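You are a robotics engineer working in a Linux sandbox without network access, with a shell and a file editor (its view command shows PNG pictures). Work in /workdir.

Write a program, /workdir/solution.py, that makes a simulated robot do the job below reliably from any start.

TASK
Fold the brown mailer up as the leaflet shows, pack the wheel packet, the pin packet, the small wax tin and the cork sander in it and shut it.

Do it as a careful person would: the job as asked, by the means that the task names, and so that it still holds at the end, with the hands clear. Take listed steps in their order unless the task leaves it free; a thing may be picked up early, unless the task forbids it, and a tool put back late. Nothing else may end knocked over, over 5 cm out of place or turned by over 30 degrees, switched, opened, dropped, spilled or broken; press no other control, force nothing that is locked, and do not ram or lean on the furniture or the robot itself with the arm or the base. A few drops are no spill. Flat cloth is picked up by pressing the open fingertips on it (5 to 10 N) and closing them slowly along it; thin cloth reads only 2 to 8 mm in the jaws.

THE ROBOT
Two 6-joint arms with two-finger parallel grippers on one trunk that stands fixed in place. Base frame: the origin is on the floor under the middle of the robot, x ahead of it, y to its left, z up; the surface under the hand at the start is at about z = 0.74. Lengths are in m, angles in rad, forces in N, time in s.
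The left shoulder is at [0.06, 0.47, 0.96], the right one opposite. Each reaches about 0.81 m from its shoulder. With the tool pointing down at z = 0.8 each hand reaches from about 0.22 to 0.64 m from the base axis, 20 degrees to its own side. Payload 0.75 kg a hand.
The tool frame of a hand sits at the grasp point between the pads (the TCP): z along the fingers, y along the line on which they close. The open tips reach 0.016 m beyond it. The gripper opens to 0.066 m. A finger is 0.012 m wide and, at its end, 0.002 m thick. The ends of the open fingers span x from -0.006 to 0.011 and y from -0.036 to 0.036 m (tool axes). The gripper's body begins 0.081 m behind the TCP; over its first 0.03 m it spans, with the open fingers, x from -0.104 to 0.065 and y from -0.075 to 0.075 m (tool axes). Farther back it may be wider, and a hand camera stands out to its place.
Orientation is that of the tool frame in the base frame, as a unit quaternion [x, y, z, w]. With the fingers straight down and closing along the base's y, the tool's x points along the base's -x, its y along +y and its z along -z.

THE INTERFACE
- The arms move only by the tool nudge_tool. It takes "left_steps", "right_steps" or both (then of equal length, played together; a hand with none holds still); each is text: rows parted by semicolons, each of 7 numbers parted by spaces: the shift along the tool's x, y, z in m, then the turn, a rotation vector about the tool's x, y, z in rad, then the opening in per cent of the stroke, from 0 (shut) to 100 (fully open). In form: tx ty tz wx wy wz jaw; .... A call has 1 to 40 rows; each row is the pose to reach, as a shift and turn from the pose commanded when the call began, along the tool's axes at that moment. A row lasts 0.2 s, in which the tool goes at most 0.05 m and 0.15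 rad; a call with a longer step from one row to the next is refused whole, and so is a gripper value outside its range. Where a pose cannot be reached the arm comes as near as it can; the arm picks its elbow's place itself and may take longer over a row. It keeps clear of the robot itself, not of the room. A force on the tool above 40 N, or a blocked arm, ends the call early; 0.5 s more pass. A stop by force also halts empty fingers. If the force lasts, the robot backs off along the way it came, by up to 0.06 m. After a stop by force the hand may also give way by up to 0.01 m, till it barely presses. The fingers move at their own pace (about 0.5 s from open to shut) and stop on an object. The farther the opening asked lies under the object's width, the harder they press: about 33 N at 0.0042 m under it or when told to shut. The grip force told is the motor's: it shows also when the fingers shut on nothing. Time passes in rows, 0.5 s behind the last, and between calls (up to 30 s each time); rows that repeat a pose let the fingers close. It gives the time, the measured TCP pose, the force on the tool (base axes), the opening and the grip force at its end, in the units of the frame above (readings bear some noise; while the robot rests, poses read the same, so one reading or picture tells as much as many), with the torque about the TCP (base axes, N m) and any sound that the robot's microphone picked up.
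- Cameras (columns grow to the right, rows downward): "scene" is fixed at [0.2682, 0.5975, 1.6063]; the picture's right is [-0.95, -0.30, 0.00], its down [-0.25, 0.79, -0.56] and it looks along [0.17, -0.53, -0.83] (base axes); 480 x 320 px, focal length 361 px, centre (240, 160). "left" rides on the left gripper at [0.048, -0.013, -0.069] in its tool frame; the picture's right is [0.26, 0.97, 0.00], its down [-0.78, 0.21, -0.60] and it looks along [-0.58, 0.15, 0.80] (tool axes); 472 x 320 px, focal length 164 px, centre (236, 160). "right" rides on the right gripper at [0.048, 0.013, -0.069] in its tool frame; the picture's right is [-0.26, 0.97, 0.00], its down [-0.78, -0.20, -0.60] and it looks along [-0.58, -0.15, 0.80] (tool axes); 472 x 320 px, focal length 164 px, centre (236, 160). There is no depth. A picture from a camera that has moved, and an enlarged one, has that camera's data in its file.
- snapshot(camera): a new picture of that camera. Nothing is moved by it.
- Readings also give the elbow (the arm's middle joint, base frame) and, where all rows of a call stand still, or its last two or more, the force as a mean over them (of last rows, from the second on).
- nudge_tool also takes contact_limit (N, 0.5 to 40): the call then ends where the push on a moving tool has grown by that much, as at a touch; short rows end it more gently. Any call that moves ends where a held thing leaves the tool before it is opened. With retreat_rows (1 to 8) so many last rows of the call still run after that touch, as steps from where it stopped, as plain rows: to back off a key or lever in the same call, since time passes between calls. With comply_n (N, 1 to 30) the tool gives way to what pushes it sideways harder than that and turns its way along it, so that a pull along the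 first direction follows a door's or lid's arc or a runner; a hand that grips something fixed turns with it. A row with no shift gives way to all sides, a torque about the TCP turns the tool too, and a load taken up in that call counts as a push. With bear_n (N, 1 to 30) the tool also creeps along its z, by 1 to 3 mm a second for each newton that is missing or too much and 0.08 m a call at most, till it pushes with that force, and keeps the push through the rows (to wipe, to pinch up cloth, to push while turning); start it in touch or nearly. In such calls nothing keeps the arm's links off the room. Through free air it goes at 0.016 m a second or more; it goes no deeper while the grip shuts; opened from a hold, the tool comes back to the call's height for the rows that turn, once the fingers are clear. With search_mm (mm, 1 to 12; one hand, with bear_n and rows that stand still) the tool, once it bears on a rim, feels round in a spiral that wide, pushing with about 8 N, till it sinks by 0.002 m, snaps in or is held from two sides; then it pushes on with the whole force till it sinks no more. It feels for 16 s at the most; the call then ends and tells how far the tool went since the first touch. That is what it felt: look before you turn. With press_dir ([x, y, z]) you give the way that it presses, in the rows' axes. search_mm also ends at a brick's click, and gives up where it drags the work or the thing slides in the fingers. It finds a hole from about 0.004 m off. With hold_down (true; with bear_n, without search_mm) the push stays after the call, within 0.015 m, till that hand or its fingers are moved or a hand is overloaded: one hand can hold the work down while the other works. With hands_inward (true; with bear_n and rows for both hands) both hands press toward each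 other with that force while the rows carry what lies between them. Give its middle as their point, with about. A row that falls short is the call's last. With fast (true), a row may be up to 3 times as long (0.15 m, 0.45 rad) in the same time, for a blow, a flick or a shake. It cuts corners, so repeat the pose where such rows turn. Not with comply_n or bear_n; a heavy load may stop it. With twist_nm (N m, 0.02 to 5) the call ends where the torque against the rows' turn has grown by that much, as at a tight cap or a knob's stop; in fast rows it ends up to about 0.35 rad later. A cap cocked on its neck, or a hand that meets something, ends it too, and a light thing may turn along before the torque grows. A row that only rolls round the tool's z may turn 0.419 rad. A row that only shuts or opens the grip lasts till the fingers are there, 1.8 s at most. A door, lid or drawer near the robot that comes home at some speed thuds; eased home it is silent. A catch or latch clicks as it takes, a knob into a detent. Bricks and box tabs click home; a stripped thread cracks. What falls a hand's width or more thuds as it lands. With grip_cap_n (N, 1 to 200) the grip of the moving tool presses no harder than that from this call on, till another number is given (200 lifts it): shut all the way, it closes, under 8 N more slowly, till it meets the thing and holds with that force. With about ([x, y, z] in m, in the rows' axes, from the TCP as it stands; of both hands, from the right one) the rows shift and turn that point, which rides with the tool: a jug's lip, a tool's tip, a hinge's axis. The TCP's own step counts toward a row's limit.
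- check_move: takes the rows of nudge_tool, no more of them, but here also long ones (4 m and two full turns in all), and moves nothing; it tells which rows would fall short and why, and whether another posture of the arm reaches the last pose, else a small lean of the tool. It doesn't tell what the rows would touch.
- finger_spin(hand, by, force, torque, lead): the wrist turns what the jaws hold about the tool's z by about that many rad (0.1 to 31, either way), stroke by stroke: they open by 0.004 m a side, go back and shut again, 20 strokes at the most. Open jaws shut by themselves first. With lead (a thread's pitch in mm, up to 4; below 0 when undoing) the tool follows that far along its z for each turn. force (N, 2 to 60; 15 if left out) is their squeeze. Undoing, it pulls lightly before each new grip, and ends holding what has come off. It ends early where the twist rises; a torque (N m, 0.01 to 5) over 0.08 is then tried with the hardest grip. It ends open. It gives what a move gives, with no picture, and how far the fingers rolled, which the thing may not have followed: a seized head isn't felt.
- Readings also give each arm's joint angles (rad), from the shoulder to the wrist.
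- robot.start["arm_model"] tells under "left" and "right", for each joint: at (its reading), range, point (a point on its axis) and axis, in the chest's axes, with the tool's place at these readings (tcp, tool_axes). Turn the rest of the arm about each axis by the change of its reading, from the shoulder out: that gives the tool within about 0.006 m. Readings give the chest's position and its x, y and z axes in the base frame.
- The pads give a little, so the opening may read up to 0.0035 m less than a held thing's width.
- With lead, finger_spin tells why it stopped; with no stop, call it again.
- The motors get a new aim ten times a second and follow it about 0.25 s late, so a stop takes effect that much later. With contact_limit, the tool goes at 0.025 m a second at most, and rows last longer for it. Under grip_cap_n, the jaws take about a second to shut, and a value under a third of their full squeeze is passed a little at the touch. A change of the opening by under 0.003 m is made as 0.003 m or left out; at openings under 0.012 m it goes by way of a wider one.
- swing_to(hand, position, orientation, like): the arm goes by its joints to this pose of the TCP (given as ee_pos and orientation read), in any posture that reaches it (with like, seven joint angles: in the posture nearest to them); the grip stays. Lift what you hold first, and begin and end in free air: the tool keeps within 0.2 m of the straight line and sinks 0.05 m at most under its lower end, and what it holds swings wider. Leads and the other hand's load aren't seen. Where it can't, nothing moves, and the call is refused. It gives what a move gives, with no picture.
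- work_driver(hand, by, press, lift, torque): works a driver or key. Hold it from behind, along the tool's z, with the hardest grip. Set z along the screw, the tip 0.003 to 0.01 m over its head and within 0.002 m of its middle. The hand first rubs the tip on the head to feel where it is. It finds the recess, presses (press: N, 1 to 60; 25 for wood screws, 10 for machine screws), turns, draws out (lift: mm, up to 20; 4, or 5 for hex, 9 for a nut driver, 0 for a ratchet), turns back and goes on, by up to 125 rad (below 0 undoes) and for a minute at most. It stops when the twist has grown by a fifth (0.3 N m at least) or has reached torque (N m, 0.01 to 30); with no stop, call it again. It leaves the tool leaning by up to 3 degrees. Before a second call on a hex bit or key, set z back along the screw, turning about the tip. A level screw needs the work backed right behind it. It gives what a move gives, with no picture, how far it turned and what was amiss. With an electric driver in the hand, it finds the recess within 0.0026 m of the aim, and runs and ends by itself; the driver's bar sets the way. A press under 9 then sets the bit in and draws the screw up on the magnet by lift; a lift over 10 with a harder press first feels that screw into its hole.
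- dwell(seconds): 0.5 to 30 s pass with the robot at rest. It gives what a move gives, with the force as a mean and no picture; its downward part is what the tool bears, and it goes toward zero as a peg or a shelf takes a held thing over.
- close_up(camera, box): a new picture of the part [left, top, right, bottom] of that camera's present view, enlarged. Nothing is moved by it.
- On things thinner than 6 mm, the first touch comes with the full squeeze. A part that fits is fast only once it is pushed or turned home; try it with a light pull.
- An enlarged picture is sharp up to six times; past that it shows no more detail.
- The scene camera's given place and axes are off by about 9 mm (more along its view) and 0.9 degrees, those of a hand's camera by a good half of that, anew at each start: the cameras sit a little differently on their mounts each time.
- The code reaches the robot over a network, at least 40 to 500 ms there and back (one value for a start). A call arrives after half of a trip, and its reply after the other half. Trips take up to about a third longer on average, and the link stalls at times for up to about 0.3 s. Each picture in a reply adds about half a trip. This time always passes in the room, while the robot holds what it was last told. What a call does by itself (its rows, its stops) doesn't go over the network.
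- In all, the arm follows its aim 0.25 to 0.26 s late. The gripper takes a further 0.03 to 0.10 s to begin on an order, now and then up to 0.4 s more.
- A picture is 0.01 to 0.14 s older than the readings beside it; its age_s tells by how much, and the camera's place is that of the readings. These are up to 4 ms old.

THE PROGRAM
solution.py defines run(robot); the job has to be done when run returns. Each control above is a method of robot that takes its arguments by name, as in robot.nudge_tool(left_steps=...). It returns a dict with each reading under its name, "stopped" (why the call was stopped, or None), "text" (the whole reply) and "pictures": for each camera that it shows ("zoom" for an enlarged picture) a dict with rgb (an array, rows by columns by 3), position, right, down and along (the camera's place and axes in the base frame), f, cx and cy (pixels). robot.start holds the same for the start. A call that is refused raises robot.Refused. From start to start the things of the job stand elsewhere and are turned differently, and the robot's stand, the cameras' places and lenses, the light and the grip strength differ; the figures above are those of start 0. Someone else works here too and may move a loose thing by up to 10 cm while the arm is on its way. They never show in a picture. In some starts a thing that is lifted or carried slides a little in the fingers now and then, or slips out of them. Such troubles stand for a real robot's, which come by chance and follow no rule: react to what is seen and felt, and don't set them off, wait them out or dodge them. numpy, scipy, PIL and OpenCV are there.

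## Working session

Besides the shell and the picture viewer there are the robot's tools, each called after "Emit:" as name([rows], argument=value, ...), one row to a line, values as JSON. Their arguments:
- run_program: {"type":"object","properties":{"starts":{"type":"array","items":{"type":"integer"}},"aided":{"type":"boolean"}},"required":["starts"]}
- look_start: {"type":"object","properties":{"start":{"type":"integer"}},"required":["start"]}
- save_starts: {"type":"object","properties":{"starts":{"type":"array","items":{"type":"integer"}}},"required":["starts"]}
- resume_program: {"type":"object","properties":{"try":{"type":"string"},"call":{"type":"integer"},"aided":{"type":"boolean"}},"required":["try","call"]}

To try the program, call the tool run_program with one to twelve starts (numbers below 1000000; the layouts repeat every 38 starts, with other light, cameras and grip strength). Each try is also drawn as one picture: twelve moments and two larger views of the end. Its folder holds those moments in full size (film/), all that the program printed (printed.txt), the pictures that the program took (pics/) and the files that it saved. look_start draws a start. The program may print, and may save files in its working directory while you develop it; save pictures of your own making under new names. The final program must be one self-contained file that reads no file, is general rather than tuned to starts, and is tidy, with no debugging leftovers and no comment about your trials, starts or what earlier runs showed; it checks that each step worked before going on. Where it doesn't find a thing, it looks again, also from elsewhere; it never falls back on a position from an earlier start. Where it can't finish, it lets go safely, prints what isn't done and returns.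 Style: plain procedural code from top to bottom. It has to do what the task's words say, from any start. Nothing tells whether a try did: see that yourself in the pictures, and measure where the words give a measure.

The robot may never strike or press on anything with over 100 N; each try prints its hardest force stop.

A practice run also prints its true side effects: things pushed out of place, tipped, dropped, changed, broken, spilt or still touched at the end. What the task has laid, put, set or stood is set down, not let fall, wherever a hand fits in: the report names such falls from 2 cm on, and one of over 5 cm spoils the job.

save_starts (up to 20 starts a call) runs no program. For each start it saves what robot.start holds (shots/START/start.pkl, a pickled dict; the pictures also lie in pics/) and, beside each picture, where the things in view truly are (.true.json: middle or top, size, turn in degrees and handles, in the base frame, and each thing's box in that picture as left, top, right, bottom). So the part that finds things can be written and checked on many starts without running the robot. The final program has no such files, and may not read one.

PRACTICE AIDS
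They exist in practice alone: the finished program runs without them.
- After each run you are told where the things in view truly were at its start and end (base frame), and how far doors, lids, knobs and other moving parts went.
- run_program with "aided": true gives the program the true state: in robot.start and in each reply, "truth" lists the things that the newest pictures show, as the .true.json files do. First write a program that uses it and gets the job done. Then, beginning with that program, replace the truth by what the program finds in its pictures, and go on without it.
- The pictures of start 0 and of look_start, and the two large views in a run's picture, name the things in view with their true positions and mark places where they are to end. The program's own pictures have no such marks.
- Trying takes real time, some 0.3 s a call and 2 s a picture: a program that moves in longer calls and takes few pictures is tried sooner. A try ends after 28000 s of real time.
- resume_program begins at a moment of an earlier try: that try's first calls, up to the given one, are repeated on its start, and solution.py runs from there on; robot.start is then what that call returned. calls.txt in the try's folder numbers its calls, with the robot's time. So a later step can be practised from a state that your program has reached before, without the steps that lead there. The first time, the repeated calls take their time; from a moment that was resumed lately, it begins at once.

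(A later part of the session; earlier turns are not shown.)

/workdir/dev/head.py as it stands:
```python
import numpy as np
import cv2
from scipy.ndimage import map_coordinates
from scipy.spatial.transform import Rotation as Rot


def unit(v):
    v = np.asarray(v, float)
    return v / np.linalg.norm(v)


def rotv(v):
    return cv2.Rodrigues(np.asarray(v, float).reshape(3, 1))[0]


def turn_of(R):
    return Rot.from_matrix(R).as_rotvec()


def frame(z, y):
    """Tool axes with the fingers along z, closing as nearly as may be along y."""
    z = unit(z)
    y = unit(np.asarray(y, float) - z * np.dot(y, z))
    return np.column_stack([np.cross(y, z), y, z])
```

```bash
cd /workdir && cat src/dbg.py src/mk.py dev/t.py dev/s.sh dev/o.sh && python3 src/mk.py
```

```text
# ---- development only ----
import pickle, sys, copy
np.set_printoptions(precision=1, suppress=True, linewidth=200)
LOG=[]; TR={}; SEEN=[]; LAST={}; N=[0]; VIEWS=[]
OUT=open('out.txt','w')
_print=print
def print(*a):
    OUT.write(' '.join(str(x) for x in a)+'\n'); OUT.flush()
    if str(a[0]).startswith(('Trouble','Not','The mailer')): _print(*a)
SHORT={'front wall':'front','back wall':'back','lid':'lid','tuck flap':'flap'}
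for _s,_t in(('left','L'),('right','R')):
    SHORT.update({_s+' outer wall':'outer'+_t,_s+' wall top':'top'+_t,_s+' inner wall':'inner'+_t,_s+' front ear':'earF'+_t,_s+' back ear':'earB'+_t,_s+' lid wing':'wing'+_t})
def _truth(r):
    if 'truth' in r:
        SEEN.clear()
        for t in r['truth']:
            n=t['name'].replace('brown mailer ',''); n=SHORT.get(n,n); TR[n]=t; SEEN.append(n)
def chain():
    f=sys._getframe(2); o=[]
    while f and f.f_code.co_name not in('attempt','run'):
        if f.f_code.co_name[0]!='_' and f.f_code.co_name not in('call','play','<listcomp>','<genexpr>'): o.append(f.f_code.co_name)
        f=f.f_back
    return o[::-1]
def boxerr():
    m=TR.get('brown mailer')
    if not m or 'brown mailer' not in SEEN: return ''
    d=(np.array(m['centre'])-W(0,0,1.5))@box_frame()[1]*1000
    return '| box %.0f %.0f %.0f y%.0f t%d'%(*d,(m['yaw']-BOX['yaw']+180)%360-180,m['tilt'])
def changed():
    o=[]
    for n in SEEN:
        if 'now' in TR[n]:
            if abs(TR[n]['now']-LAST.get(n,0))>1.5: o.append('%s=%.0f'%(n,TR[n]['now'])); LAST[n]=TR[n]['now']
        elif n in GOODS:
            c=np.array(TR[n]['centre'])
            c2=(c-TR['brown mailer']['centre'])@yawed(TR['brown mailer']['yaw']) if 'brown mailer' in TR else c
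            if n in LAST and abs(c-LAST[n]).max()>.003 and abs(c2-LAST[n+'2']).max()>.003: o.append('%s=%s y%.0f t%d'%(n[:5],np.round((c-W(0,0,0))@box_frame()[1]*1000),TR[n]['yaw'],TR[n]['tilt'])); LAST[n]=c; LAST[n+'2']=c2
            LAST.setdefault(n,c); LAST.setdefault(n+'2',c2)
    return ' '.join(o)
_call0=call
def call(name,**args):
    r=_call0(name,**args); _truth(r); N[0]+=1; c=chain()
    if name=='nudge_tool' or name=='swing_to':
        h=args.get('hand') or ('left' if 'left_steps' in args else 'right'); ch=changed()
        extra=' '.join([l for l in r['text'].split('\n') if l.startswith('heard')]+([r['stopped'].replace('the commanded pose is now the measured one','').replace('stopped in ','').replace(' hand)',')')[:90]] if r['stopped'] else [])+([r['text'][r['text'].index('out of reach'):][50:150]] if 'out of reach' in r['text'] else []))
        if ch or extra or not ('travel' in c or 'land' in c or 'settle' in c):
            print('  #%d'%N[0],'>'.join(c[1:] or c),h[0],(tip(h)-W(0,0,0))@box_frame()[1]*1000,'F%d,%d,%d'%tuple(S[h]['f']@box_frame()[1]),'g%.1f'%(S[h]['gap']*1000),boxerr(),ch,extra)
    return r
_as_view0=as_view
def as_view(h,picture):
    v=_as_view0(h,picture); v['n']=N[0]
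    VIEWS.append(dict(n=N[0],h=h,q=v['q'],gap=S[h]['gap'],chain=chain(),picture={k:x for k,x in picture.items() if k!='rgb'},png=cv2.imencode('.png',picture['rgb'])[1],truth={k:TR[k] for k in SEEN},box=dict(BOX),things=dict(THINGS)))
    return v
STATES={}
def _keep(tag):
    STATES[N[0]]=dict(tag=tag,LOCKED=set(LOCKED),BOX=dict(BOX),THINGS=dict(THINGS),S={k:(copy.deepcopy(v) if k in SIDE else v) for k,v in S.items() if k!='robot'})
_fit0=fit_mailer
def fit_mailer(views,loose):
    e=dict(BOX); ok=_fit0(views,loose); LOG.append(dict(views=[v['n'] for v in views],loose=loose,expected=e,got=dict(BOX),ok=ok))
    bad=' '.join('%s=%.0f(%.0f)'%(n,BOX[n],TR[n]['now']) if n in SEEN else '%s=%.0f'%(n,BOX[n]) for n in CREASES if (n in loose and len(loose)<8) or (n in SEEN and abs(BOX[n]-TR[n]['now'])>5))
    print('#%d LOOK'%N[0],'ok' if ok else 'BAD',agreement(views),'%.3f %.3f %.1f'%(BOX['x'],BOX['y'],BOX['yaw']),boxerr(),bad); _keep('look')
    return ok
_match0=match_thing
def match_thing(views,name,middle,radius,yaws,grain):
    r=_match0(views,name,middle,radius,yaws,grain); t=TR.get(name)
    print('#%d MATCH'%N[0],name,len(views),radius,'%.2f'%r[0],r[1]*1000,'%.0f'%r[2],*(['err',(r[1]-t['centre'])*1000-[0,0,9],'%.0f'%((r[2]-t['yaw']+90)%180-90)] if t else []))
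    return r
_attempt0=attempt
def attempt(step,*args):
    print('#%d STEP'%N[0],step.__name__,*args); _keep('step'); return _attempt0(step,*args)
_cal0=calibrate
def calibrate():
    _cal0(); print('#%d CAL'%N[0],'%.3f %.3f %.1f'%(BOX['x'],BOX['y'],BOX['yaw']),boxerr(),*[np.degrees(S[h]['off']) for h in SIDE])
FINE={}
_play0=play
def play(h,rows,**o):
    n=next((FINE[c] for c in chain() if c in FINE),0) if 'bear_n' not in o and 'travel' not in chain() else 0
    if not n: return _play0(h,rows,**o)
    return all(_play0(h,rows[i:i+n],**o) for i in range(0,len(rows),n))
def save(): pickle.dump(dict(fits=LOG,views=VIEWS,states=STATES,cal={h:{k:S[h][k] for k in('off','mount','casts')} for h in SIDE}),open('log.pkl','wb'))
_run0=run; _steps0=steps
RESUME=None; FIRST=0; UPTO=99
def steps(): return _steps0()[FIRST:UPTO]
def run(robot):
    global calibrate,begin
    if RESUME:
        def begin(robot):
            S.update(robot=robot); st=pickle.loads(RESUME); N[0]=st['n']
            for k,v in st['S'].items(): S[k]=v
            BOX.update(st['BOX']); THINGS.update(st['THINGS']); LOCKED.update(st.get('LOCKED',()))
        def calibrate(): pass
    try: _run0(robot)
    finally: save()
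"""mk.py [final] | [upto=N] [run=R start=S call=N first=K]  -> solution.py"""
import sys,pickle,glob,py_compile
o=dict(a.split('=') if '=' in a else (a,1) for a in sys.argv[1:])
src=''.join(open('/workdir/src/%s.py'%f).read() for f in 'head kin arm model sight goods roam work pack lid main'.split())
if 'final' not in o:
    src+=open('/workdir/src/dbg.py').read()
    if 'upto' in o: src+='UPTO=%s\n'%o['upto']
    if 'run' in o:
        d=glob.glob('/workdir/runs/%03d_start%s'%(int(o['run']),o.get('start','*')))[0]; L=pickle.load(open(d+'/log.pkl','rb'))['states']
        n=int(o['call']); st=dict(L[n],n=n)
        src+='FIRST=%s\nRESUME=%r\n'%(o['first'],pickle.dumps(st,2))
    if 'fine' in o: src+='FINE=%r\n'%{k.split(':')[0]:int(k.split(':')[1]) for k in o['fine'].split(',')}
    if 'extra' in o: src+=open(o['extra']).read()
open('/workdir/solution.py','w').write(src); py_compile.compile('/workdir/solution.py',doraise=True)
"""t.py RUN : calls per step, troubles, bad looks"""
import sys,glob,re
for d in sorted(glob.glob('/workdir/runs/%03d_start*'%int(sys.argv[1]))):
    try: L=open(d+'/out.txt').read().split('\n')
    except OSError: print(d,'no out'); continue
    o=[]; n=0; bad=0
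    for l in L:
        m=re.match(r'\s*#(\d+)',l)
        if m: n=int(m[1])
        if ' STEP ' in l:
            w=l.split(); o.append('%s@%d'%(w[2].replace('_side','').replace('raise_','').replace('fold_','').replace('_mailer','').replace('slide_',''),n))
        elif l.startswith('Trouble'): o.append('\n   !!%d %s\n  '%(n,l[9:100]))
        elif 'LOOK BAD' in l: bad+=1
        elif l.startswith(('Not','The mailer','While')): o.append('\n   => '+l[:70])
        elif ' CAL ' in l: o.append(re.sub(r' +',' ',l)[:150]+'\n  ')
    print(d.split('/')[-1],' '.join(o),'| end',n,'badlooks',bad)
# summary of a run: steps, looks, troubles
for d in /workdir/runs/$(printf %03d $1)_start${2:-*}; do echo "== $d"; grep -v '^  #' $d/out.txt | grep -v "${3:-MATCH}" | sed -E 's/np.float64//g; s/ +/ /g' | cut -c1-${W:-170}; done
# o.sh RUN START [from-call] [to-call] [grep -v pattern]
f=$(ls -d /workdir/runs/$(printf %03d $1)_start$2)/out.txt
awk -v a=${3:-0} -v b=${4:-99999} '{ if (match($0,/#[0-9]+/)) n=substr($0,RSTART+1,RLENGTH-1)+0; if (n>=a && n<=b) print }' $f | grep -v "${5:-heights\|>pinch>}" | sed -E 's/>go>follow//; s/np.float64//g; s/ +/ /g; s/\[ /[/; s/stopped in row [0-9]+ \([a-z ]+\): //' | cut -c1-${W:-150}
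```

Emit:
run_program(starts=[36,7,9,26], aided=true)

```text
start 36: the program ran to its end; ended at 2178 s after 1119 calls; force stops 0; side effects: none; picture: runs/077_start36/film.png
truly, at the start (base frame, m): brown mailer middle [0.33, 0.13, 0.741], turned -84.0 degrees; wheel packet middle [0.423, -0.206, 0.765], turned -6.0 degrees; brown mailer inside top [0.334, 0.13, 0.743], turned -84.0 degrees; pin packet middle [0.421, -0.278, 0.765], turned 7.0 degrees; small wax tin middle [0.329, -0.206, 0.765], turned -90.0 degrees; cork sander middle [0.329, -0.278, 0.765], turned -12.0 degrees; goods board middle [0.375, -0.24, 0.748], turned -90.0 degrees; brown mailer right outer wall middle [0.343, 0.008, 0.741], turned to -0.0 degrees (shut 90.0, open 0.0); brown mailer right back ear middle [0.426, 0.024, 0.741], turned to 0.0 degrees (shut 90.0, open 0.0); brown mailer back wall middle [0.416, 0.139, 0.741], turned to -0.0 degrees (shut 90.0, open 0.0); brown mailer right wall top middle [0.346, -0.024, 0.741], turned to 0.0 degrees (shut 90.0, open 0.0); brown mailer right front ear middle [0.258, 0.007, 0.741], turned to -0.0 degrees (shut 90.0, open 0.0); brown mailer front wall middle [0.246, 0.121, 0.741], turned to 0.0 degrees (shut 90.0, open 0.0); brown mailer right inner wall middle [0.35, -0.056, 0.741], turned to 0.0 degrees (shut 90.0, open 0.0); brown mailer right lid wing middle [0.51, 0.045, 0.741], turned to 0.0 degrees (shut 90.0, open 0.0); brown mailer lid middle [0.499, 0.147, 0.741], turned to -0.0 degrees (shut 90.0, open 0.0)
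truly, at the end (base frame, m): goods board middle [0.375, -0.24, 0.748], turned -90.0 degrees; brown mailer left wall top middle [0.412, 0.306, 0.799], turned to 93.2 degrees (shut 90.0, open 0.0); brown mailer left outer wall middle [0.412, 0.309, 0.771], turned to 89.5 degrees (shut 90.0, open 0.0); brown mailer left inner wall middle [0.412, 0.302, 0.771], turned to 86.1 degrees (shut 90.0, open 0.0); brown mailer lid middle [0.419, 0.216, 0.797], turned to 91.5 degrees (shut 90.0, open 0.0); brown mailer front wall middle [0.362, 0.212, 0.77], turned to 89.3 degrees (shut 90.0, open 0.0); brown mailer back wall middle [0.474, 0.219, 0.771], turned to 90.9 degrees (shut 90.0, open 0.0)
truly, parts that move: brown mailer right outer wall turns from 90 (shut) to 0 (open) degrees: -0 at the start, -3.7 to 90.4 on the way, 89.5 at the end; brown mailer right back ear turns from 90 (shut) to 0 (open) degrees: 0 at the start, -21.8 to 159.4 on the way, 89.5 at the end; brown mailer back wall turns from 90 (shut) to 0 (open) degrees: -0 at the start, -0.5 to 153.5 on the way, 90.9 at the end; brown mailer right wall top turns from 90 (shut) to 0 (open) degrees: 0 at the start, -0.5 to 99.2 on the way, 94.3 at the end; brown mailer right front ear turns from 90 (shut) to 0 (open) degrees: -0 at the start, -57.3 to 122.2 on the way, 89.5 at the end; brown mailer front wall turns from 90 (shut) to 0 (open) degrees: 0 at the start, -1.7 to 156.2 on the way, 89.3 at the end; brown mailer right inner wall turns from 90 (shut) to 0 (open) degrees: 0 at the start, -0.1 to 113.6 on the way, 84.9 at the end; brown mailer right lid wing turns from 90 (shut) to 0 (open) degrees: 0 at the start, 0 to 157.4 on the way, 90.5 at the end
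The mailer is folded, packed and shut.

start 7: the program ran to its end; ended at 1445 s after 702 calls; force stops 5, the hardest at 43 N; side effects: none; picture: runs/077_start7/film.png
truly, at the start (base frame, m): brown mailer middle [0.469, 0.289, 0.741], turned -88.0 degrees; wheel packet middle [0.523, -0.006, 0.765], turned -6.0 degrees; brown mailer inside top [0.473, 0.289, 0.743], turned -88.0 degrees; pin packet middle [0.521, -0.078, 0.765], turned 7.0 degrees; small wax tin middle [0.429, -0.006, 0.765], turned -90.0 degrees; cork sander middle [0.429, -0.078, 0.765], turned -12.0 degrees; brown mailer front wall middle [0.384, 0.286, 0.741], turned to 0.0 degrees (shut 90.0, open 0.0); brown mailer right front ear middle [0.39, 0.171, 0.741], turned to -0.0 degrees (shut 90.0, open 0.0); brown mailer left front ear middle [0.38, 0.4, 0.741], turned to -0.0 degrees (shut 90.0, open 0.0); brown mailer right outer wall middle [0.474, 0.167, 0.741], turned to -0.0 degrees (shut 90.0, open 0.0); brown mailer back wall middle [0.555, 0.293, 0.741], turned to -0.0 degrees (shut 90.0, open 0.0); brown mailer left outer wall middle [0.464, 0.412, 0.741], turned to -0.0 degrees (shut 90.0, open 0.0); brown mailer right wall top middle [0.476, 0.134, 0.741], turned to 0.0 degrees (shut 90.0, open 0.0); brown mailer left wall top middle [0.463, 0.444, 0.741], turned to 0.0 degrees (shut 90.0, open 0.0); brown mailer right back ear middle [0.558, 0.178, 0.741], turned to 0.0 degrees (shut 90.0, open 0.0); goods board middle [0.475, -0.04, 0.748], turned -90.0 degrees
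truly, at the end (base frame, m): brown mailer middle [0.396, 0.313, 0.741], turned -119.0 degrees; wheel packet middle [0.523, -0.006, 0.765], turned -6.0 degrees; brown mailer inside top [0.4, 0.311, 0.743], turned -119.0 degrees; pin packet middle [0.521, -0.078, 0.765], turned 7.0 degrees; small wax tin middle [0.429, -0.006, 0.765], turned -90.0 degrees; cork sander middle [0.429, -0.078, 0.765], turned -12.0 degrees; brown mailer left inner wall middle [0.47, 0.446, 0.782], turned to 89.2 degrees (shut 90.0, open 0.0); brown mailer left front ear middle [0.414, 0.41, 0.769], turned to 81.5 degrees (shut 90.0, open 0.0); brown mailer left lid wing middle [0.498, 0.374, 0.855], turned to 0.1 degrees (shut 90.0, open 0.0); brown mailer left outer wall middle [0.456, 0.419, 0.747], turned to 11.3 degrees (shut 90.0, open 0.0); brown mailer tuck flap middle [0.449, 0.283, 0.935], turned to -0.0 degrees (shut 90.0, open 0.0); brown mailer front wall middle [0.347, 0.34, 0.77], turned to 91.1 degrees (shut 90.0, open 0.0); brown mailer left back ear middle [0.47, 0.379, 0.77], turned to 80.7 degrees (shut 90.0, open 0.0); brown mailer lid middle [0.448, 0.284, 0.854], turned to -0.1 degrees (shut 90.0, open 0.0); brown mailer back wall middle [0.446, 0.285, 0.771], turned to 88.8 degrees (shut 90.0, open 0.0); goods board middle [0.475, -0.04, 0.748], turned -90.0 degrees
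truly, parts that move: brown mailer front wall turns from 90 (shut) to 0 (open) degrees: 0 at the start, -0.6 to 156.6 on the way, 91.1 at the end; brown mailer right front ear turns from 90 (shut) to 0 (open) degrees: -0 at the start, -58.3 to 0.6 on the way, -27.8 at the end; brown mailer left front ear turns from 90 (shut) to 0 (open) degrees: -0 at the start, -57.2 to 147.6 on the way, 81.5 at the end; brown mailer right outer wall turns from 90 (shut) to 0 (open) degrees: -0 at the start, -13 to 3.2 on the way, 0 at the end; brown mailer back wall turns from 90 (shut) to 0 (open) degrees: -0 at the start, -0.1 to 154.3 on the way, 88.8 at the end; brown mailer left outer wall turns from 90 (shut) to 0 (open) degrees: -0 at the start, -0 to 75.3 on the way, 11.3 at the end; brown mailer right wall top turns from 90 (shut) to 0 (open) degrees: 0 at the start, -0.9 to 3.6 on the way, -0.1 at the end; brown mailer left wall top turns from 90 (shut) to 0 (open) degrees: 0 at the start, -2.4 to 10.2 on the way, -1.1 at the end
Trouble: stopped in row 4 (left hand): the force on the tool passed its limit at 43 N (the readings are from after the stop); the commanded pose is now the measured one
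Trouble: stopped in row 13 (left hand): the force on the tool passed its limit at 40 N (the readings are from after the stop); the commanded pose is now the measured one
Trouble: stopped in row 10 (left hand): the force on the tool passed its limit at 40 N (the readings are from after the stop); the commanded pose is now the measured one
Trouble: stopped in row 13 (left hand): the force on the tool passed its limit at 40 N (the readings are from after the stop); the commanded pose is now the measured one
Trouble: stopped in row 12 (left hand): the force on the tool passed its limit at 40 N (the readings are from after the stop); the commanded pose is now the measured one
Not done: roll the left inner wall over; turn the mailer round; fold the right ears in; raise the right outer wall; roll the right inner wall over; make room beside the mailer; pack the small wax tin; pack the pin packet; pack the wheel packet; pack the cork sander; bring the mailer back; fold the right wing; turn the mailer back; fold the left wing; fold the flap; shut the lid

start 9: the program ran to its end; ended at 2172 s after 1157 calls; force stops 0; side effects: none; picture: runs/077_start9/film.png
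truly, at the start (base frame, m): brown mailer middle [0.399, 0.287, 0.741], turned -67.0 degrees; wheel packet middle [0.457, -0.064, 0.765], turned 101.0 degrees; brown mailer inside top [0.403, 0.288, 0.743], turned -67.0 degrees; pin packet middle [0.526, -0.045, 0.765], turned 114.0 degrees; small wax tin middle [0.484, -0.154, 0.765], turned 17.0 degrees; cork sander middle [0.553, -0.133, 0.765], turned 95.0 degrees; brown mailer front wall middle [0.321, 0.253, 0.741], turned to 0.0 degrees (shut 90.0, open 0.0); brown mailer right front ear middle [0.368, 0.148, 0.741], turned to -0.0 degrees (shut 90.0, open 0.0); brown mailer right outer wall middle [0.448, 0.174, 0.741], turned to -0.0 degrees (shut 90.0, open 0.0); brown mailer left front ear middle [0.276, 0.359, 0.741], turned to -0.0 degrees (shut 90.0, open 0.0); brown mailer right wall top middle [0.461, 0.144, 0.741], turned to 0.0 degrees (shut 90.0, open 0.0); brown mailer back wall middle [0.478, 0.321, 0.741], turned to -0.0 degrees (shut 90.0, open 0.0); brown mailer left outer wall middle [0.351, 0.399, 0.741], turned to -0.0 degrees (shut 90.0, open 0.0); brown mailer right inner wall middle [0.473, 0.115, 0.741], turned to 0.0 degrees (shut 90.0, open 0.0); brown mailer right back ear middle [0.522, 0.215, 0.741], turned to 0.0 degrees (shut 90.0, open 0.0); brown mailer left wall top middle [0.338, 0.429, 0.741], turned to 0.0 degrees (shut 90.0, open 0.0)
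truly, at the end (base frame, m): brown mailer left wall top middle [0.393, 0.316, 0.799], turned to 92.9 degrees (shut 90.0, open 0.0); brown mailer left outer wall middle [0.393, 0.319, 0.771], turned to 89.5 degrees (shut 90.0, open 0.0); brown mailer left inner wall middle [0.394, 0.312, 0.771], turned to 86.4 degrees (shut 90.0, open 0.0); goods board middle [0.503, -0.1, 0.748], turned 17.0 degrees; brown mailer lid middle [0.406, 0.227, 0.797], turned to 91.5 degrees (shut 90.0, open 0.0); brown mailer front wall middle [0.348, 0.219, 0.77], turned to 89.3 degrees (shut 90.0, open 0.0); brown mailer back wall middle [0.46, 0.234, 0.771], turned to 90.9 degrees (shut 90.0, open 0.0)
truly, parts that move: brown mailer front wall turns from 90 (shut) to 0 (open) degrees: 0 at the start, 0 to 155.6 on the way, 89.3 at the end; brown mailer right front ear turns from 90 (shut) to 0 (open) degrees: -0 at the start, -27.4 to 118.3 on the way, 89.5 at the end; brown mailer right outer wall turns from 90 (shut) to 0 (open) degrees: -0 at the start, -3.5 to 90.4 on the way, 89.5 at the end; brown mailer left front ear turns from 90 (shut) to 0 (open) degrees: -0 at the start, -55.5 to 147.6 on the way, 89.5 at the end; brown mailer right wall top turns from 90 (shut) to 0 (open) degrees: 0 at the start, -0.7 to 99.3 on the way, 94 at the end; brown mailer back wall turns from 90 (shut) to 0 (open) degrees: -0 at the start, -1.2 to 154.4 on the way, 90.9 at the end; brown mailer left outer wall turns from 90 (shut) to 0 (open) degrees: -0 at the start, -0.4 to 90.4 on the way, 89.5 at the end; brown mailer right inner wall turns from 90 (shut) to 0 (open) degrees: 0 at the start, 0 to 110.8 on the way, 85.2 at the end
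The mailer is folded, packed and shut.

start 26: the program ran to its end; ended at 2243 s after 1160 calls; force stops 0; side effects: none; picture: runs/077_start26/film.png
truly, at the start (base frame, m): brown mailer middle [0.45, 0.256, 0.741], turned -56.0 degrees; wheel packet middle [0.519, -0.014, 0.765], turned -3.0 degrees; brown mailer inside top [0.453, 0.258, 0.743], turned -56.0 degrees; pin packet middle [0.521, -0.086, 0.765], turned 10.0 degrees; small wax tin middle [0.425, -0.019, 0.765], turned -87.0 degrees; cork sander middle [0.429, -0.091, 0.765], turned -9.0 degrees; brown mailer front wall middle [0.379, 0.209, 0.741], turned to 0.0 degrees (shut 90.0, open 0.0); brown mailer right front ear middle [0.443, 0.114, 0.741], turned to -0.0 degrees (shut 90.0, open 0.0); brown mailer left front ear middle [0.316, 0.305, 0.741], turned to -0.0 degrees (shut 90.0, open 0.0); brown mailer right outer wall middle [0.518, 0.154, 0.741], turned to -0.0 degrees (shut 90.0, open 0.0); goods board middle [0.473, -0.05, 0.748], turned -87.0 degrees; brown mailer left outer wall middle [0.382, 0.358, 0.741], turned to -0.0 degrees (shut 90.0, open 0.0); brown mailer right wall top middle [0.536, 0.127, 0.741], turned to 0.0 degrees (shut 90.0, open 0.0); brown mailer back wall middle [0.521, 0.304, 0.741], turned to -0.0 degrees (shut 90.0, open 0.0); brown mailer left wall top middle [0.364, 0.385, 0.741], turned to 0.0 degrees (shut 90.0, open 0.0); brown mailer right inner wall middle [0.553, 0.101, 0.741], turned to 0.0 degrees (shut 90.0, open 0.0)
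truly, at the end (base frame, m): brown mailer left wall top middle [0.41, 0.318, 0.799], turned to 93.0 degrees (shut 90.0, open 0.0); brown mailer left outer wall middle [0.41, 0.321, 0.771], turned to 89.5 degrees (shut 90.0, open 0.0); brown mailer left lid wing middle [0.412, 0.309, 0.776], turned to 91.3 degrees (shut 90.0, open 0.0); goods board middle [0.473, -0.05, 0.748], turned -87.0 degrees; brown mailer lid middle [0.42, 0.228, 0.797], turned to 91.5 degrees (shut 90.0, open 0.0); brown mailer front wall middle [0.362, 0.222, 0.77], turned to 89.3 degrees (shut 90.0, open 0.0); brown mailer back wall middle [0.475, 0.233, 0.771], turned to 90.9 degrees (shut 90.0, open 0.0)
truly, parts that move: brown mailer front wall turns from 90 (shut) to 0 (open) degrees: 0 at the start, 0 to 154.7 on the way, 89.3 at the end; brown mailer right front ear turns from 90 (shut) to 0 (open) degrees: -0 at the start, -52.3 to 123.4 on the way, 89.5 at the end; brown mailer left front ear turns from 90 (shut) to 0 (open) degrees: -0 at the start, -58 to 149 on the way, 89.5 at the end; brown mailer right outer wall turns from 90 (shut) to 0 (open) degrees: -0 at the start, -2.7 to 90.4 on the way, 89.6 at the end; brown mailer left outer wall turns from 90 (shut) to 0 (open) degrees: -0 at the start, -0.9 to 90.4 on the way, 89.5 at the end; brown mailer right wall top turns from 90 (shut) to 0 (open) degrees: 0 at the start, -0.5 to 98.3 on the way, 94.5 at the end; brown mailer back wall turns from 90 (shut) to 0 (open) degrees: -0 at the start, -0.6 to 154.4 on the way, 90.9 at the end; brown mailer left wall top turns from 90 (shut) to 0 (open) degrees: 0 at the start, -0.4 to 98.4 on the way, 93 at the end
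The mailer is folded, packed and shut.
```

```bash
cd /workdir && cp -r src /workdir/dev/src_077 && python3 dev/t.py 77
```

```text
077_start26 #60 CAL 0.448 0.256 -56.2 | box 1 2 -0 y0 t0 [ 0.3 0.2 -0.3 -0.5 0.9 -5.2] [-0.4 -0.1 0.2 0.6 0.7 -1.4]
   blank@60 wall@125 wall@260 ears@362 start@400 finish@428 move@499 ears@525 start@564 finish@592 move@655 pack@679 pack@748 pack@818 pack@887 move@958 wing@979 move@1023 wing@1049 crease_flap@1092 shut_lid@1126 
   => The mailer is folded, packed and shut. | end 1157 badlooks 1
077_start36 #60 CAL 0.329 0.135 -83.6 | box 5 0 -0 y-0 t0 [ 1.5 0.3 -0.1 -6.7 1.3 0.6] [-0.4 -0.1 0.2 2.1 -1. 0.2]
   blank@60 wall@77 wall@183 ears@287 start@327 finish@355 move@430 ears@455 start@493 finish@520 move@583 pack@607 pack@676 pack@746 pack@817 move@908 wing@930 move@974 wing@1000 crease_flap@1046 shut_lid@1080 
   => The mailer is folded, packed and shut. | end 1115 badlooks 1
077_start7 #60 CAL 0.472 0.292 -87.5 | box 3 -3 -0 y-1 t0 [ 1.2 -0.1 0.3 -4.3 -1. -0.9] [ 1.3 0.4 -0.7 -2. -1.8 1.3]
   blank@60 wall@78 wall@181 ears@312 start@356 finish@385 
   !!433 stopped in row 4 (left hand): the force on the tool passed its limit at 43 N (the readings 
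   
   !!490 stopped in row 13 (left hand): the force on the tool passed its limit at 40 N (the readings
   
   !!560 stopped in row 10 (left hand): the force on the tool passed its limit at 40 N (the readings
   
   !!630 stopped in row 13 (left hand): the force on the tool passed its limit at 40 N (the readings
   
   !!691 stopped in row 12 (left hand): the force on the tool passed its limit at 40 N (the readings
   
   => Not done: roll the left inner wall over; turn the mailer round; fold t | end 699 badlooks 4
077_start9 #60 CAL 0.401 0.285 -66.5 | box -2 -1 -0 y-0 t0 [-1.1 -0.2 0.1 3. -0.3 3.5] [-0. 0.3 -0.3 -0.2 0.5 -0.5]
   blank@60 wall@92 wall@219 ears@316 start@353 finish@382 move@455 ears@481 start@518 finish@545 move@606 pack@630 pack@699 pack@809 pack@878 move@947 wing@968 move@1016 wing@1042 crease_flap@1085 shut_lid@1120 
   => The mailer is folded, packed and shut. | end 1153 badlooks 1
```

View /workdir/runs/077_start36/film.png

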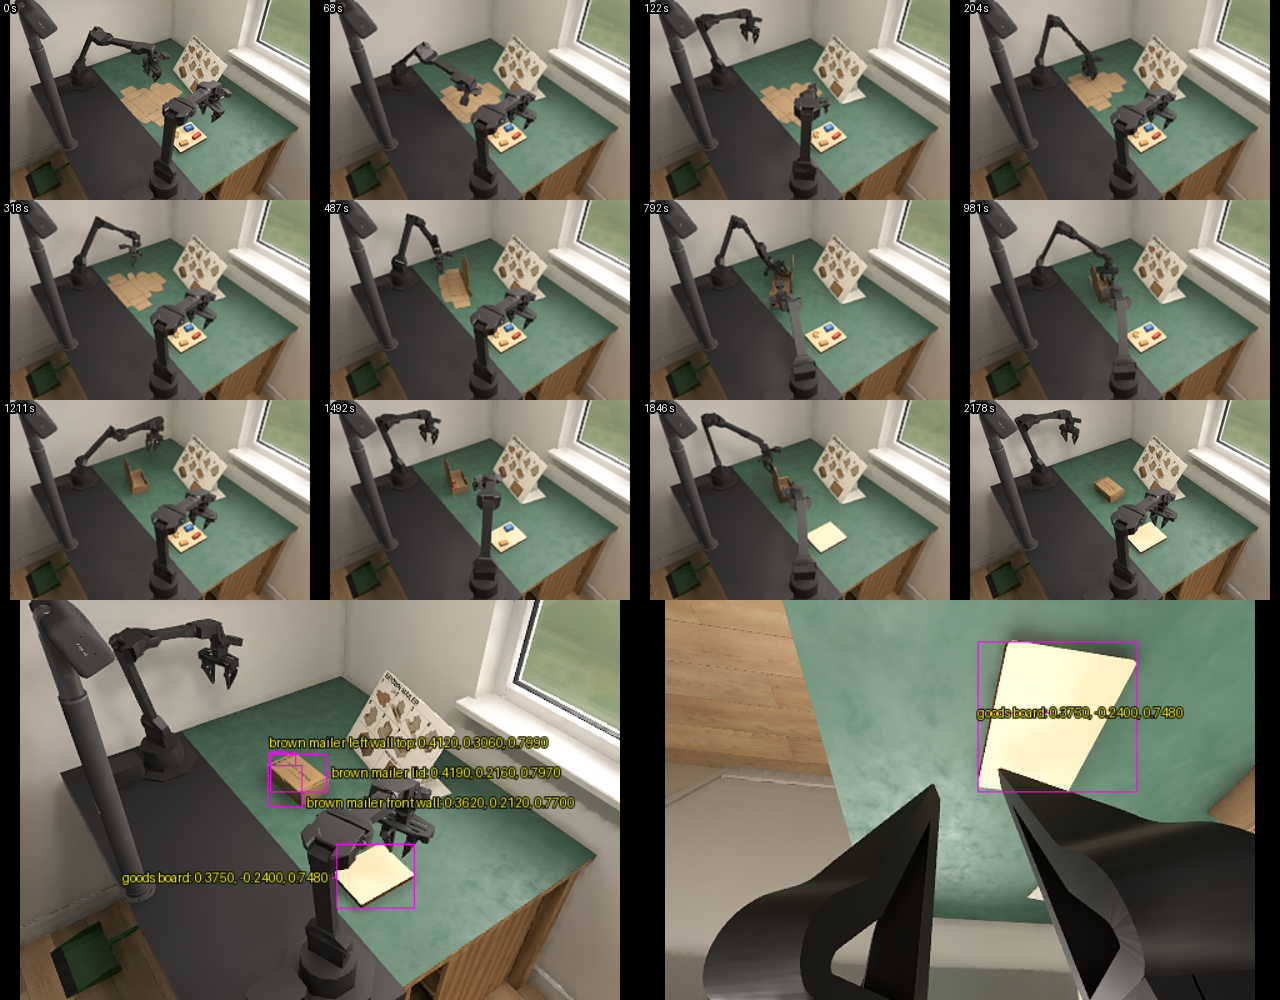

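```bash
cd /workdir && W=190 dev/o.sh 77 7 312 495
```

```text
#312 LOOK ok (865, 7) 0.412 0.305 -113.0 | box 4 -1 -0 y0 t0 front=91(91) earFR=-28 earFL=0(-1)
#312 STEP fold_ears -1
 #314 hold_down>travel r [221.5 -1.4 62.4] F6,0,1 g66.0 | box 4 -1 -0 y0 t0 earBR=-23 
 #325 hold_down>press>follow r [184.2 1.2 5.6] F-11,1,21 g66.0 | box 2 -0 1 y0 t0 
 #326 hold_down>press>bear>follow r [184.6 1.1 5.5] F4,0,20 g66.0 | box 3 -1 1 y0 t0 
#332 LOOK ok (846, 7) 0.413 0.308 -113.0 | box 5 -1 1 y0 t0 
 #334 approach l [-176.7 87.6 52.4] F-1,1,1 g0.0 | box 5 -1 1 y0 t0 
 #335 approach l [-148.2 81.5 35. ] F-6,8,-3 g0.0 | box 5 -1 1 y0 t0 
 #336 approach l [-127. 76.1 15.4] F-4,7,-3 g0.0 | box 5 -1 1 y0 t0 
 #337 approach l [-126.4 75.8 14.6] F-4,6,-4 g0.0 | box 5 -1 1 y0 t0 
 #338 follow l [-61.8 32.6 20.9] F1,-4,2 g0.0 | box 5 -1 1 y0 t0 earBL=144 back=78 
 #339 follow l [-110.3 23.7 22.5] F3,-5,2 g0.0 | box 5 -1 1 y0 t0 earBL=81 
 #340 away l [-154.8 24. 75.7] F0,0,-3 g0.0 | box 5 -1 1 y0 t0 
 #342 approach l [-100.5 -81.6 31.9] F0,0,2 g54.6 | box 5 -1 1 y0 t0 
 #343 approach l [-103. -74.7 30.8] F1,-4,1 g54.6 | box 5 -1 1 y0 t0 
 #344 approach l [-104. -69. 32.1] F1,-4,1 g54.6 | box 5 -1 1 y0 t0 
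 #345 approach l [-102.3 -71.3 30.9] F0,1,1 g54.6 | box 5 -1 1 y0 t0 
 #346 follow l [-53.8 -45.2 31.5] F-1,5,0 g28.5 | box 5 -0 1 y0 t0 earFL=148 front=89 
 #347 follow l [-76.9 -44.2 30.2] F11,3,0 g66.0 | box 4 -5 2 y1 t1 earFL=91 outerR=-3 front=85 
 #348 away l [-91.8 -44.8 77.2] F0,0,0 g61.1 | box 2 -7 1 y1 t0 earFL=81 outerR=-0 front=91 row 4 (left): the held thing left the tool; 
 #350 away l [-91.9 -44. 99.5] F0,0,-2 g61.1 | box 2 -7 1 y1 t0 
#356 LOOK ok (975, 28) 0.409 0.312 -111.4 | box 5 -2 1 y-1 t0 earFL=79 earBL=80
#356 STEP start_side -1 (0.41, 0.31, -124)
 #358 park>lift_off>away r [189.2 -0.4 41.6] F-8,1,-3 g66.0 | box 6 -1 1 y-1 t0 
#365 LOOK ok (900, 14) 0.408 0.311 -111.6 | box 4 -1 1 y-0 t0 
 #368 approach l [54.1 -55. 73.8] F1,0,2 g40.0 | box 4 -1 1 y-0 t0 
 #369 approach l [40.7 -54.8 58.5] F1,0,2 g40.0 | box 4 -1 1 y-0 t0 
 #370 approach l [31.4 -54.2 45.1] F1,0,2 g40.0 | box 4 -1 1 y-0 t0 
 #371 approach l [29.6 -54.4 46.1] F1,2,-4 g40.0 | box 4 -1 1 y-0 t0 
 #372 pinch>grip l [29.6 -54.4 47. ] F2,4,-1 g2.5 | box 4 -1 1 y-0 t0 
 #373 pinch>grip l [29.5 -54.5 47.1] F2,4,0 g2.5 | box 4 -1 1 y-0 t0 
 #374 lead>follow l [-115.5 -54.1 131.8] F4,-4,2 g2.5 | box -77 2 86 y-3 t66 front=88 earFL=87 outerL=66 
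 #375 lead>follow l [30. -52.7 48.8] F-3,-3,4 g2.8 | box 3 2 3 y-0 t2 front=91 outerR=2 back=81 earFL=85 earBR=-18 
 #376 lead>follow l [29.6 -54. 47. ] F1,3,7 g2.5 | box 4 2 -0 y1 t0 
 #377 carry>follow l [19.4 -57.7 47.9] F2,4,-3 g2.5 | box 6 2 1 y-12 t0 earFL=83 
 #378 let_go>grip l [31.7 -54.2 47.9] F1,3,-3 g25.7 | box 6 2 -0 y0 t0 
 #379 let_go>away l [63.2 -52.4 86.4] F0,0,-3 g25.7 | box 6 2 -0 y0 t0 
 #380 look>gaze>travel l [-38.1 -117.6 225.9] F-1,4,1 g65.7 | box 6 2 -0 y0 t0 outerL=26 
#385 LOOK ok (864, 51) 0.410 0.308 -123.6 | box 5 0 -0 y-0 t0 outerL=27(26)
#385 STEP finish_side -1 (0.41, 0.31, -124)
 #390 hold_down>land r [188.2 -0.9 7.3] F-1,-1,2 g66.0 | box 5 0 -0 y-0 t0 outerR=0 
 #396 hold_down>press>follow r [185.8 0.1 5.6] F-11,-1,18 g66.0 | box 3 -0 1 y-0 t0 
 #397 hold_down>press>bear>follow r [186.3 0.2 5.3] F8,1,21 g66.0 | box 4 -0 1 y-0 t0 
#403 LOOK ok (866, 39) 0.411 0.310 -123.4 | box 5 1 1 y-1 t0 
 #406 set_upright>approach l [-98.4 17.7 81. ] F0,0,2 g29.5 | box 5 1 1 y-1 t0 
 #407 set_upright>approach l [-96.6 29.2 62.5] F1,-3,1 g29.5 | box 5 1 1 y-1 t0 
 #408 set_upright>approach l [-95.7 36.1 46. ] F2,-4,2 g29.5 | box 5 1 1 y-1 t0 
 #411 set_upright>bend>lead>follow l [-91.9 26.2 41.8] F0,3,0 g1.9 | box 5 -1 1 y0 t0 earBL=87 outerL=21 earFL=81 
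 #412 set_upright>bend>lead>follow l [-91.4 29.2 44.4] F0,0,-2 g1.9 | box 5 -2 1 y0 t0 back=87 
 #413 set_upright>let_go>grip l [-92. 29.5 45.2] F0,0,-3 g23.9 | box 5 -2 1 y0 t0 earBL=81 
 #414 set_upright>let_go>away l [-91.8 2.7 87.8] F-2,4,-2 g23.9 | box 5 -1 1 y0 t0 
 #416 roll_side>approach l [-233.9 25.5 48. ] F7,-5,2 g12.1 | box 5 -1 1 y0 t0 
 #417 roll_side>approach l [-215.2 27.4 48.3] F-7,5,-3 g12.1 | box 5 -1 1 y0 t0 
 #418 roll_side>approach l [-197.5 25.2 37.7] F-7,6,-3 g12.1 | box 5 -1 1 y0 t0 innerL=0 
 #419 roll_side>approach l [-196.5 25.3 35.9] F-2,1,2 g12.1 | box 5 -1 1 y0 t0 
 #420 roll_side>follow l [-85.1 46. 39.8] F-5,6,4 g47.4 | box 5 -1 1 y0 t0 earBL=87 outerL=75 innerL=77 topL=4 earFL=87 back=83 
 #421 squeeze_side>follow l [-89.7 46.6 34.4] F-4,2,11 g48.0 | box 5 -1 1 y0 t0 innerL=85 topL=10 
 #422 squeeze_side>grip l [-89.3 46.7 34.4] F-4,2,11 g48.0 | box 5 -1 1 y0 t0 
 #423 squeeze_side>follow l [-94.4 44.4 33.8] F1,1,0 g47.4 | box 5 -2 1 y0 t0 outerL=70 innerL=88 
 #424 squeeze_side>grip l [-94.6 44.4 33.9] F1,0,0 g47.4 | box 5 -2 1 y0 t0 
 #425 squeeze_side>follow l [-97.7 47.7 36.5] F-1,3,8 g50.8 | box 5 -2 1 y0 t1 earBL=84 outerL=60 innerL=94 topL=8 earFL=85 
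 #426 squeeze_side>press>follow l [-99.4 45. 34.9] F-8,11,12 g50.8 | box 5 -4 1 y0 t0 outerL=58 innerL=96 
 #427 squeeze_side>press>bear>follow l [-106.6 41.4 21.2] F-9,-6,18 g48.7 | box 5 -4 -0 y0 t0 earBL=88 innerL=109 
 #428 squeeze_side>press>follow l [-105.2 41.2 20.2] F-9,0,16 g49.0 | box 5 -4 -0 y0 t0 earBL=90 outerL=61 
 #429 squeeze_side>press>bear>follow l [-93.2 44.1 24.7] F5,3,28 g50.8 | box 5 -4 3 y0 t1 earBL=84 innerR=3 outerL=63 innerL=106 topL=6 outerR=-6 
 #430 squeeze_side>press>follow l [-93.2 43.5 24.3] F0,10,16 g50.8 | box 5 -4 3 y0 t1 
 #431 squeeze_side>press>bear>follow l [-99.6 37.7 14.9] F-3,0,11 g47.1 | box 5 -4 -0 y0 t0 earBL=92 innerR=0 outerL=68 innerL=110 earFL=92 outerR=-0 
 #432 squeeze_side>press>follow l [-98.8 37.5 14.2] F-3,5,14 g46.8 | box 5 -4 1 y0 t0 earBL=94 earFL=94 
 #433 squeeze_side>press>bear>follow l [-97. 38.7 13.8] F1,-4,11 g46.8 | box 4 -4 1 y0 t0 earBL=96 outerL=70 earFL=96 row 4 (left): the force on the tool passed its limit at 43 N (the readin
Trouble: the force on the tool passed its limit at 43 N (the readings are from after the stop); the commanded pose is now the measured one
 #436 draw_back>grip l [-97.1 38.9 14.1] F1,-1,12 g58.6 | box 4 -4 -0 y0 t0 
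 #437 draw_back>away l [-91.9 3.7 65.4] F-2,2,-5 g58.9 | box 6 -15 10 y3 t5 innerL=72 topL=2 earBL=85 outerL=63 earFL=84 outerR=3 
 #438 park>travel l [-179.4 -220. 238.1] F-1,0,-3 g58.6 | box 5 -14 1 y3 t0 outerR=-0 front=83 
 #440 draw_back>grip r [187.8 -1.3 5.8] F0,0,5 g66.0 | box 5 -14 1 y3 t0 
 #441 draw_back>away r [214.7 5.4 65.1] F-8,-1,-3 g66.0 | box 10 -13 -0 y3 t0 
 #442 park>travel r [584.5 313.6 210.7] F-4,3,-1 g66.0 | box 10 -13 -0 y3 t0 innerL=65 earFL=81 outerL=40 earBL=81 
#448 LOOK BAD (758, 107) 0.398 0.314 -120.0 | box 6 0 -0 y0 t0 flap=-6(-0) topL=41(2) innerL=118(65) earBL=125(81)
#451 LOOK ok (1214, 74) 0.397 0.313 -119.5 | box 5 0 -0 y-0 t0 
 #461 hold_down>press>follow r [185.5 0.4 5.6] F-16,-1,20 g66.0 | box 2 -1 1 y-0 t0 
 #462 hold_down>press>bear>follow r [186.1 0.3 5.4] F10,1,22 g66.0 | box 3 -1 1 y-0 t0 
#468 LOOK ok (710, 68) 0.397 0.316 -119.6 | box 5 0 1 y-0 t0 topL=-28(1) innerL=94(65)
 #470 roll_side>approach l [-199.3 23.9 78.3] F0,1,1 g12.1 | box 5 0 1 y-0 t0 
 #471 roll_side>approach l [-181.6 25.2 74.7] F-5,4,-3 g12.1 | box 5 0 1 y-0 t0 
 #472 roll_side>approach l [-165. 24.4 67.7] F-6,4,-3 g12.1 | box 5 0 1 y-0 t0 
 #473 roll_side>follow l [-91.7 53.8 56.9] F-7,0,22 g41.2 | box 4 8 2 y-2 t1 earBL=78 innerL=114 outerL=34 topL=10 earFL=78 outerR=-3 back=86 
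 #474 squeeze_side>follow l [-99.9 54.8 51.3] F-8,-3,25 g28.8 | box 4 8 2 y-2 t1 innerL=116 outerL=31 
 #475 squeeze_side>grip l [-99.8 54.8 51.2] F-9,-1,24 g29.1 | box 4 8 2 y-2 t1 
 #476 squeeze_side>follow l [-99.2 59.1 55.4] F0,-1,10 g17.0 | box 5 11 3 y-2 t1 innerR=3 earBL=81 outerL=34 earFL=82 outerR=-6 
 #477 squeeze_side>grip l [-99. 59.5 55.9] F0,-3,11 g16.1 | box 5 11 3 y-3 t2 topR=2 outerR=-7 
 #478 squeeze_side>follow l [-101.1 59. 56.3] F1,-13,28 g16.4 | box 5 11 6 y-3 t3 innerR=6 outerR=-13 
 #479 squeeze_side>press>follow l [-101.4 58.9 56.2] F-4,5,33 g16.4 | box 5 11 6 y-3 t3 topR=4 
 #480 squeeze_side>press>bear>follow l [-97.3 54.1 58. ] F0,-1,20 g10.2 | box 5 8 4 y-2 t2 innerR=4 outerR=-8 
 #481 squeeze_side>press>follow l [-97.3 54.2 58. ] F0,-1,33 g9.9 | box 5 9 4 y-2 t2 
 #482 squeeze_side>press>bear>follow l [-99.1 51.2 59. ] F2,-2,22 g10.5 | box 5 7 4 y-1 t2 outerR=-10 
 #483 squeeze_side>press>follow l [-98.5 49.8 60. ] F-3,6,25 g8.4 | box 5 7 4 y-1 t2 
 #484 squeeze_side>press>bear>follow l [-101. 38. 9.7] F3,-3,15 g0.0 | box 4 6 1 y-1 t0 innerR=0 earBL=109 outerL=13 topR=-0 topL=0 innerL=70 outerR=-0 
 #485 squeeze_side>press>follow l [-102.4 37.2 9.8] F-2,2,22 g0.0 | box 4 6 -0 y-1 t0 outerL=7 
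 #486 squeeze_side>press>bear>follow l [-91.9 46.7 14.9] F13,0,28 g0.0 | box 4 6 5 y-1 t3 earBL=111 innerR=5 outerL=13 topR=3 earFL=87 outerR=-11 innerL=62 back=84 
 #487 squeeze_side>press>follow l [-93.1 42.9 15.2] F5,7,21 g0.0 | box 4 6 5 y-1 t3 earBL=109 
 #488 squeeze_side>press>bear>follow l [-107.7 37.9 9.3] F-5,-9,33 g0.0 | box 3 6 -0 y-1 t0 innerR=1 earBL=103 outerL=0 topR=-1 earFL=78 innerL=60 outerR=0 
 #489 squeeze_side>press>follow l [-108.1 37.4 9.4] F-6,0,29 g0.0 | box 3 6 -0 y-1 t0 
 #490 squeeze_side>press>bear>follow l [-97.4 44.4 12.9] F1,-2,5 g0.0 | box 3 7 2 y-2 t1 earBL=107 outerL=7 topR=1 earFL=84 outerR=-4 back=79 row 13 (left): the force on the tool passed its 
Trouble: the force on the tool passed its limit at 40 N (the readings are from after the stop); the commanded pose is now the measured one
 #493 draw_back>grip l [-97.4 44.7 13. ] F1,0,8 g11.8 | box 2 6 2 y-2 t1 earBL=114 
 #494 draw_back>away l [-96. 4.5 63.1] F-1,1,-5 g12.1 | box 2 6 1 y-2 t0 earFL=81 earBL=81 outerL=13 outerR=0 
 #495 park>travel l [-196.3 -188.9 243.1] F0,0,-4 g12.1 | box 2 6 1 y-2 t0 front=90 
```

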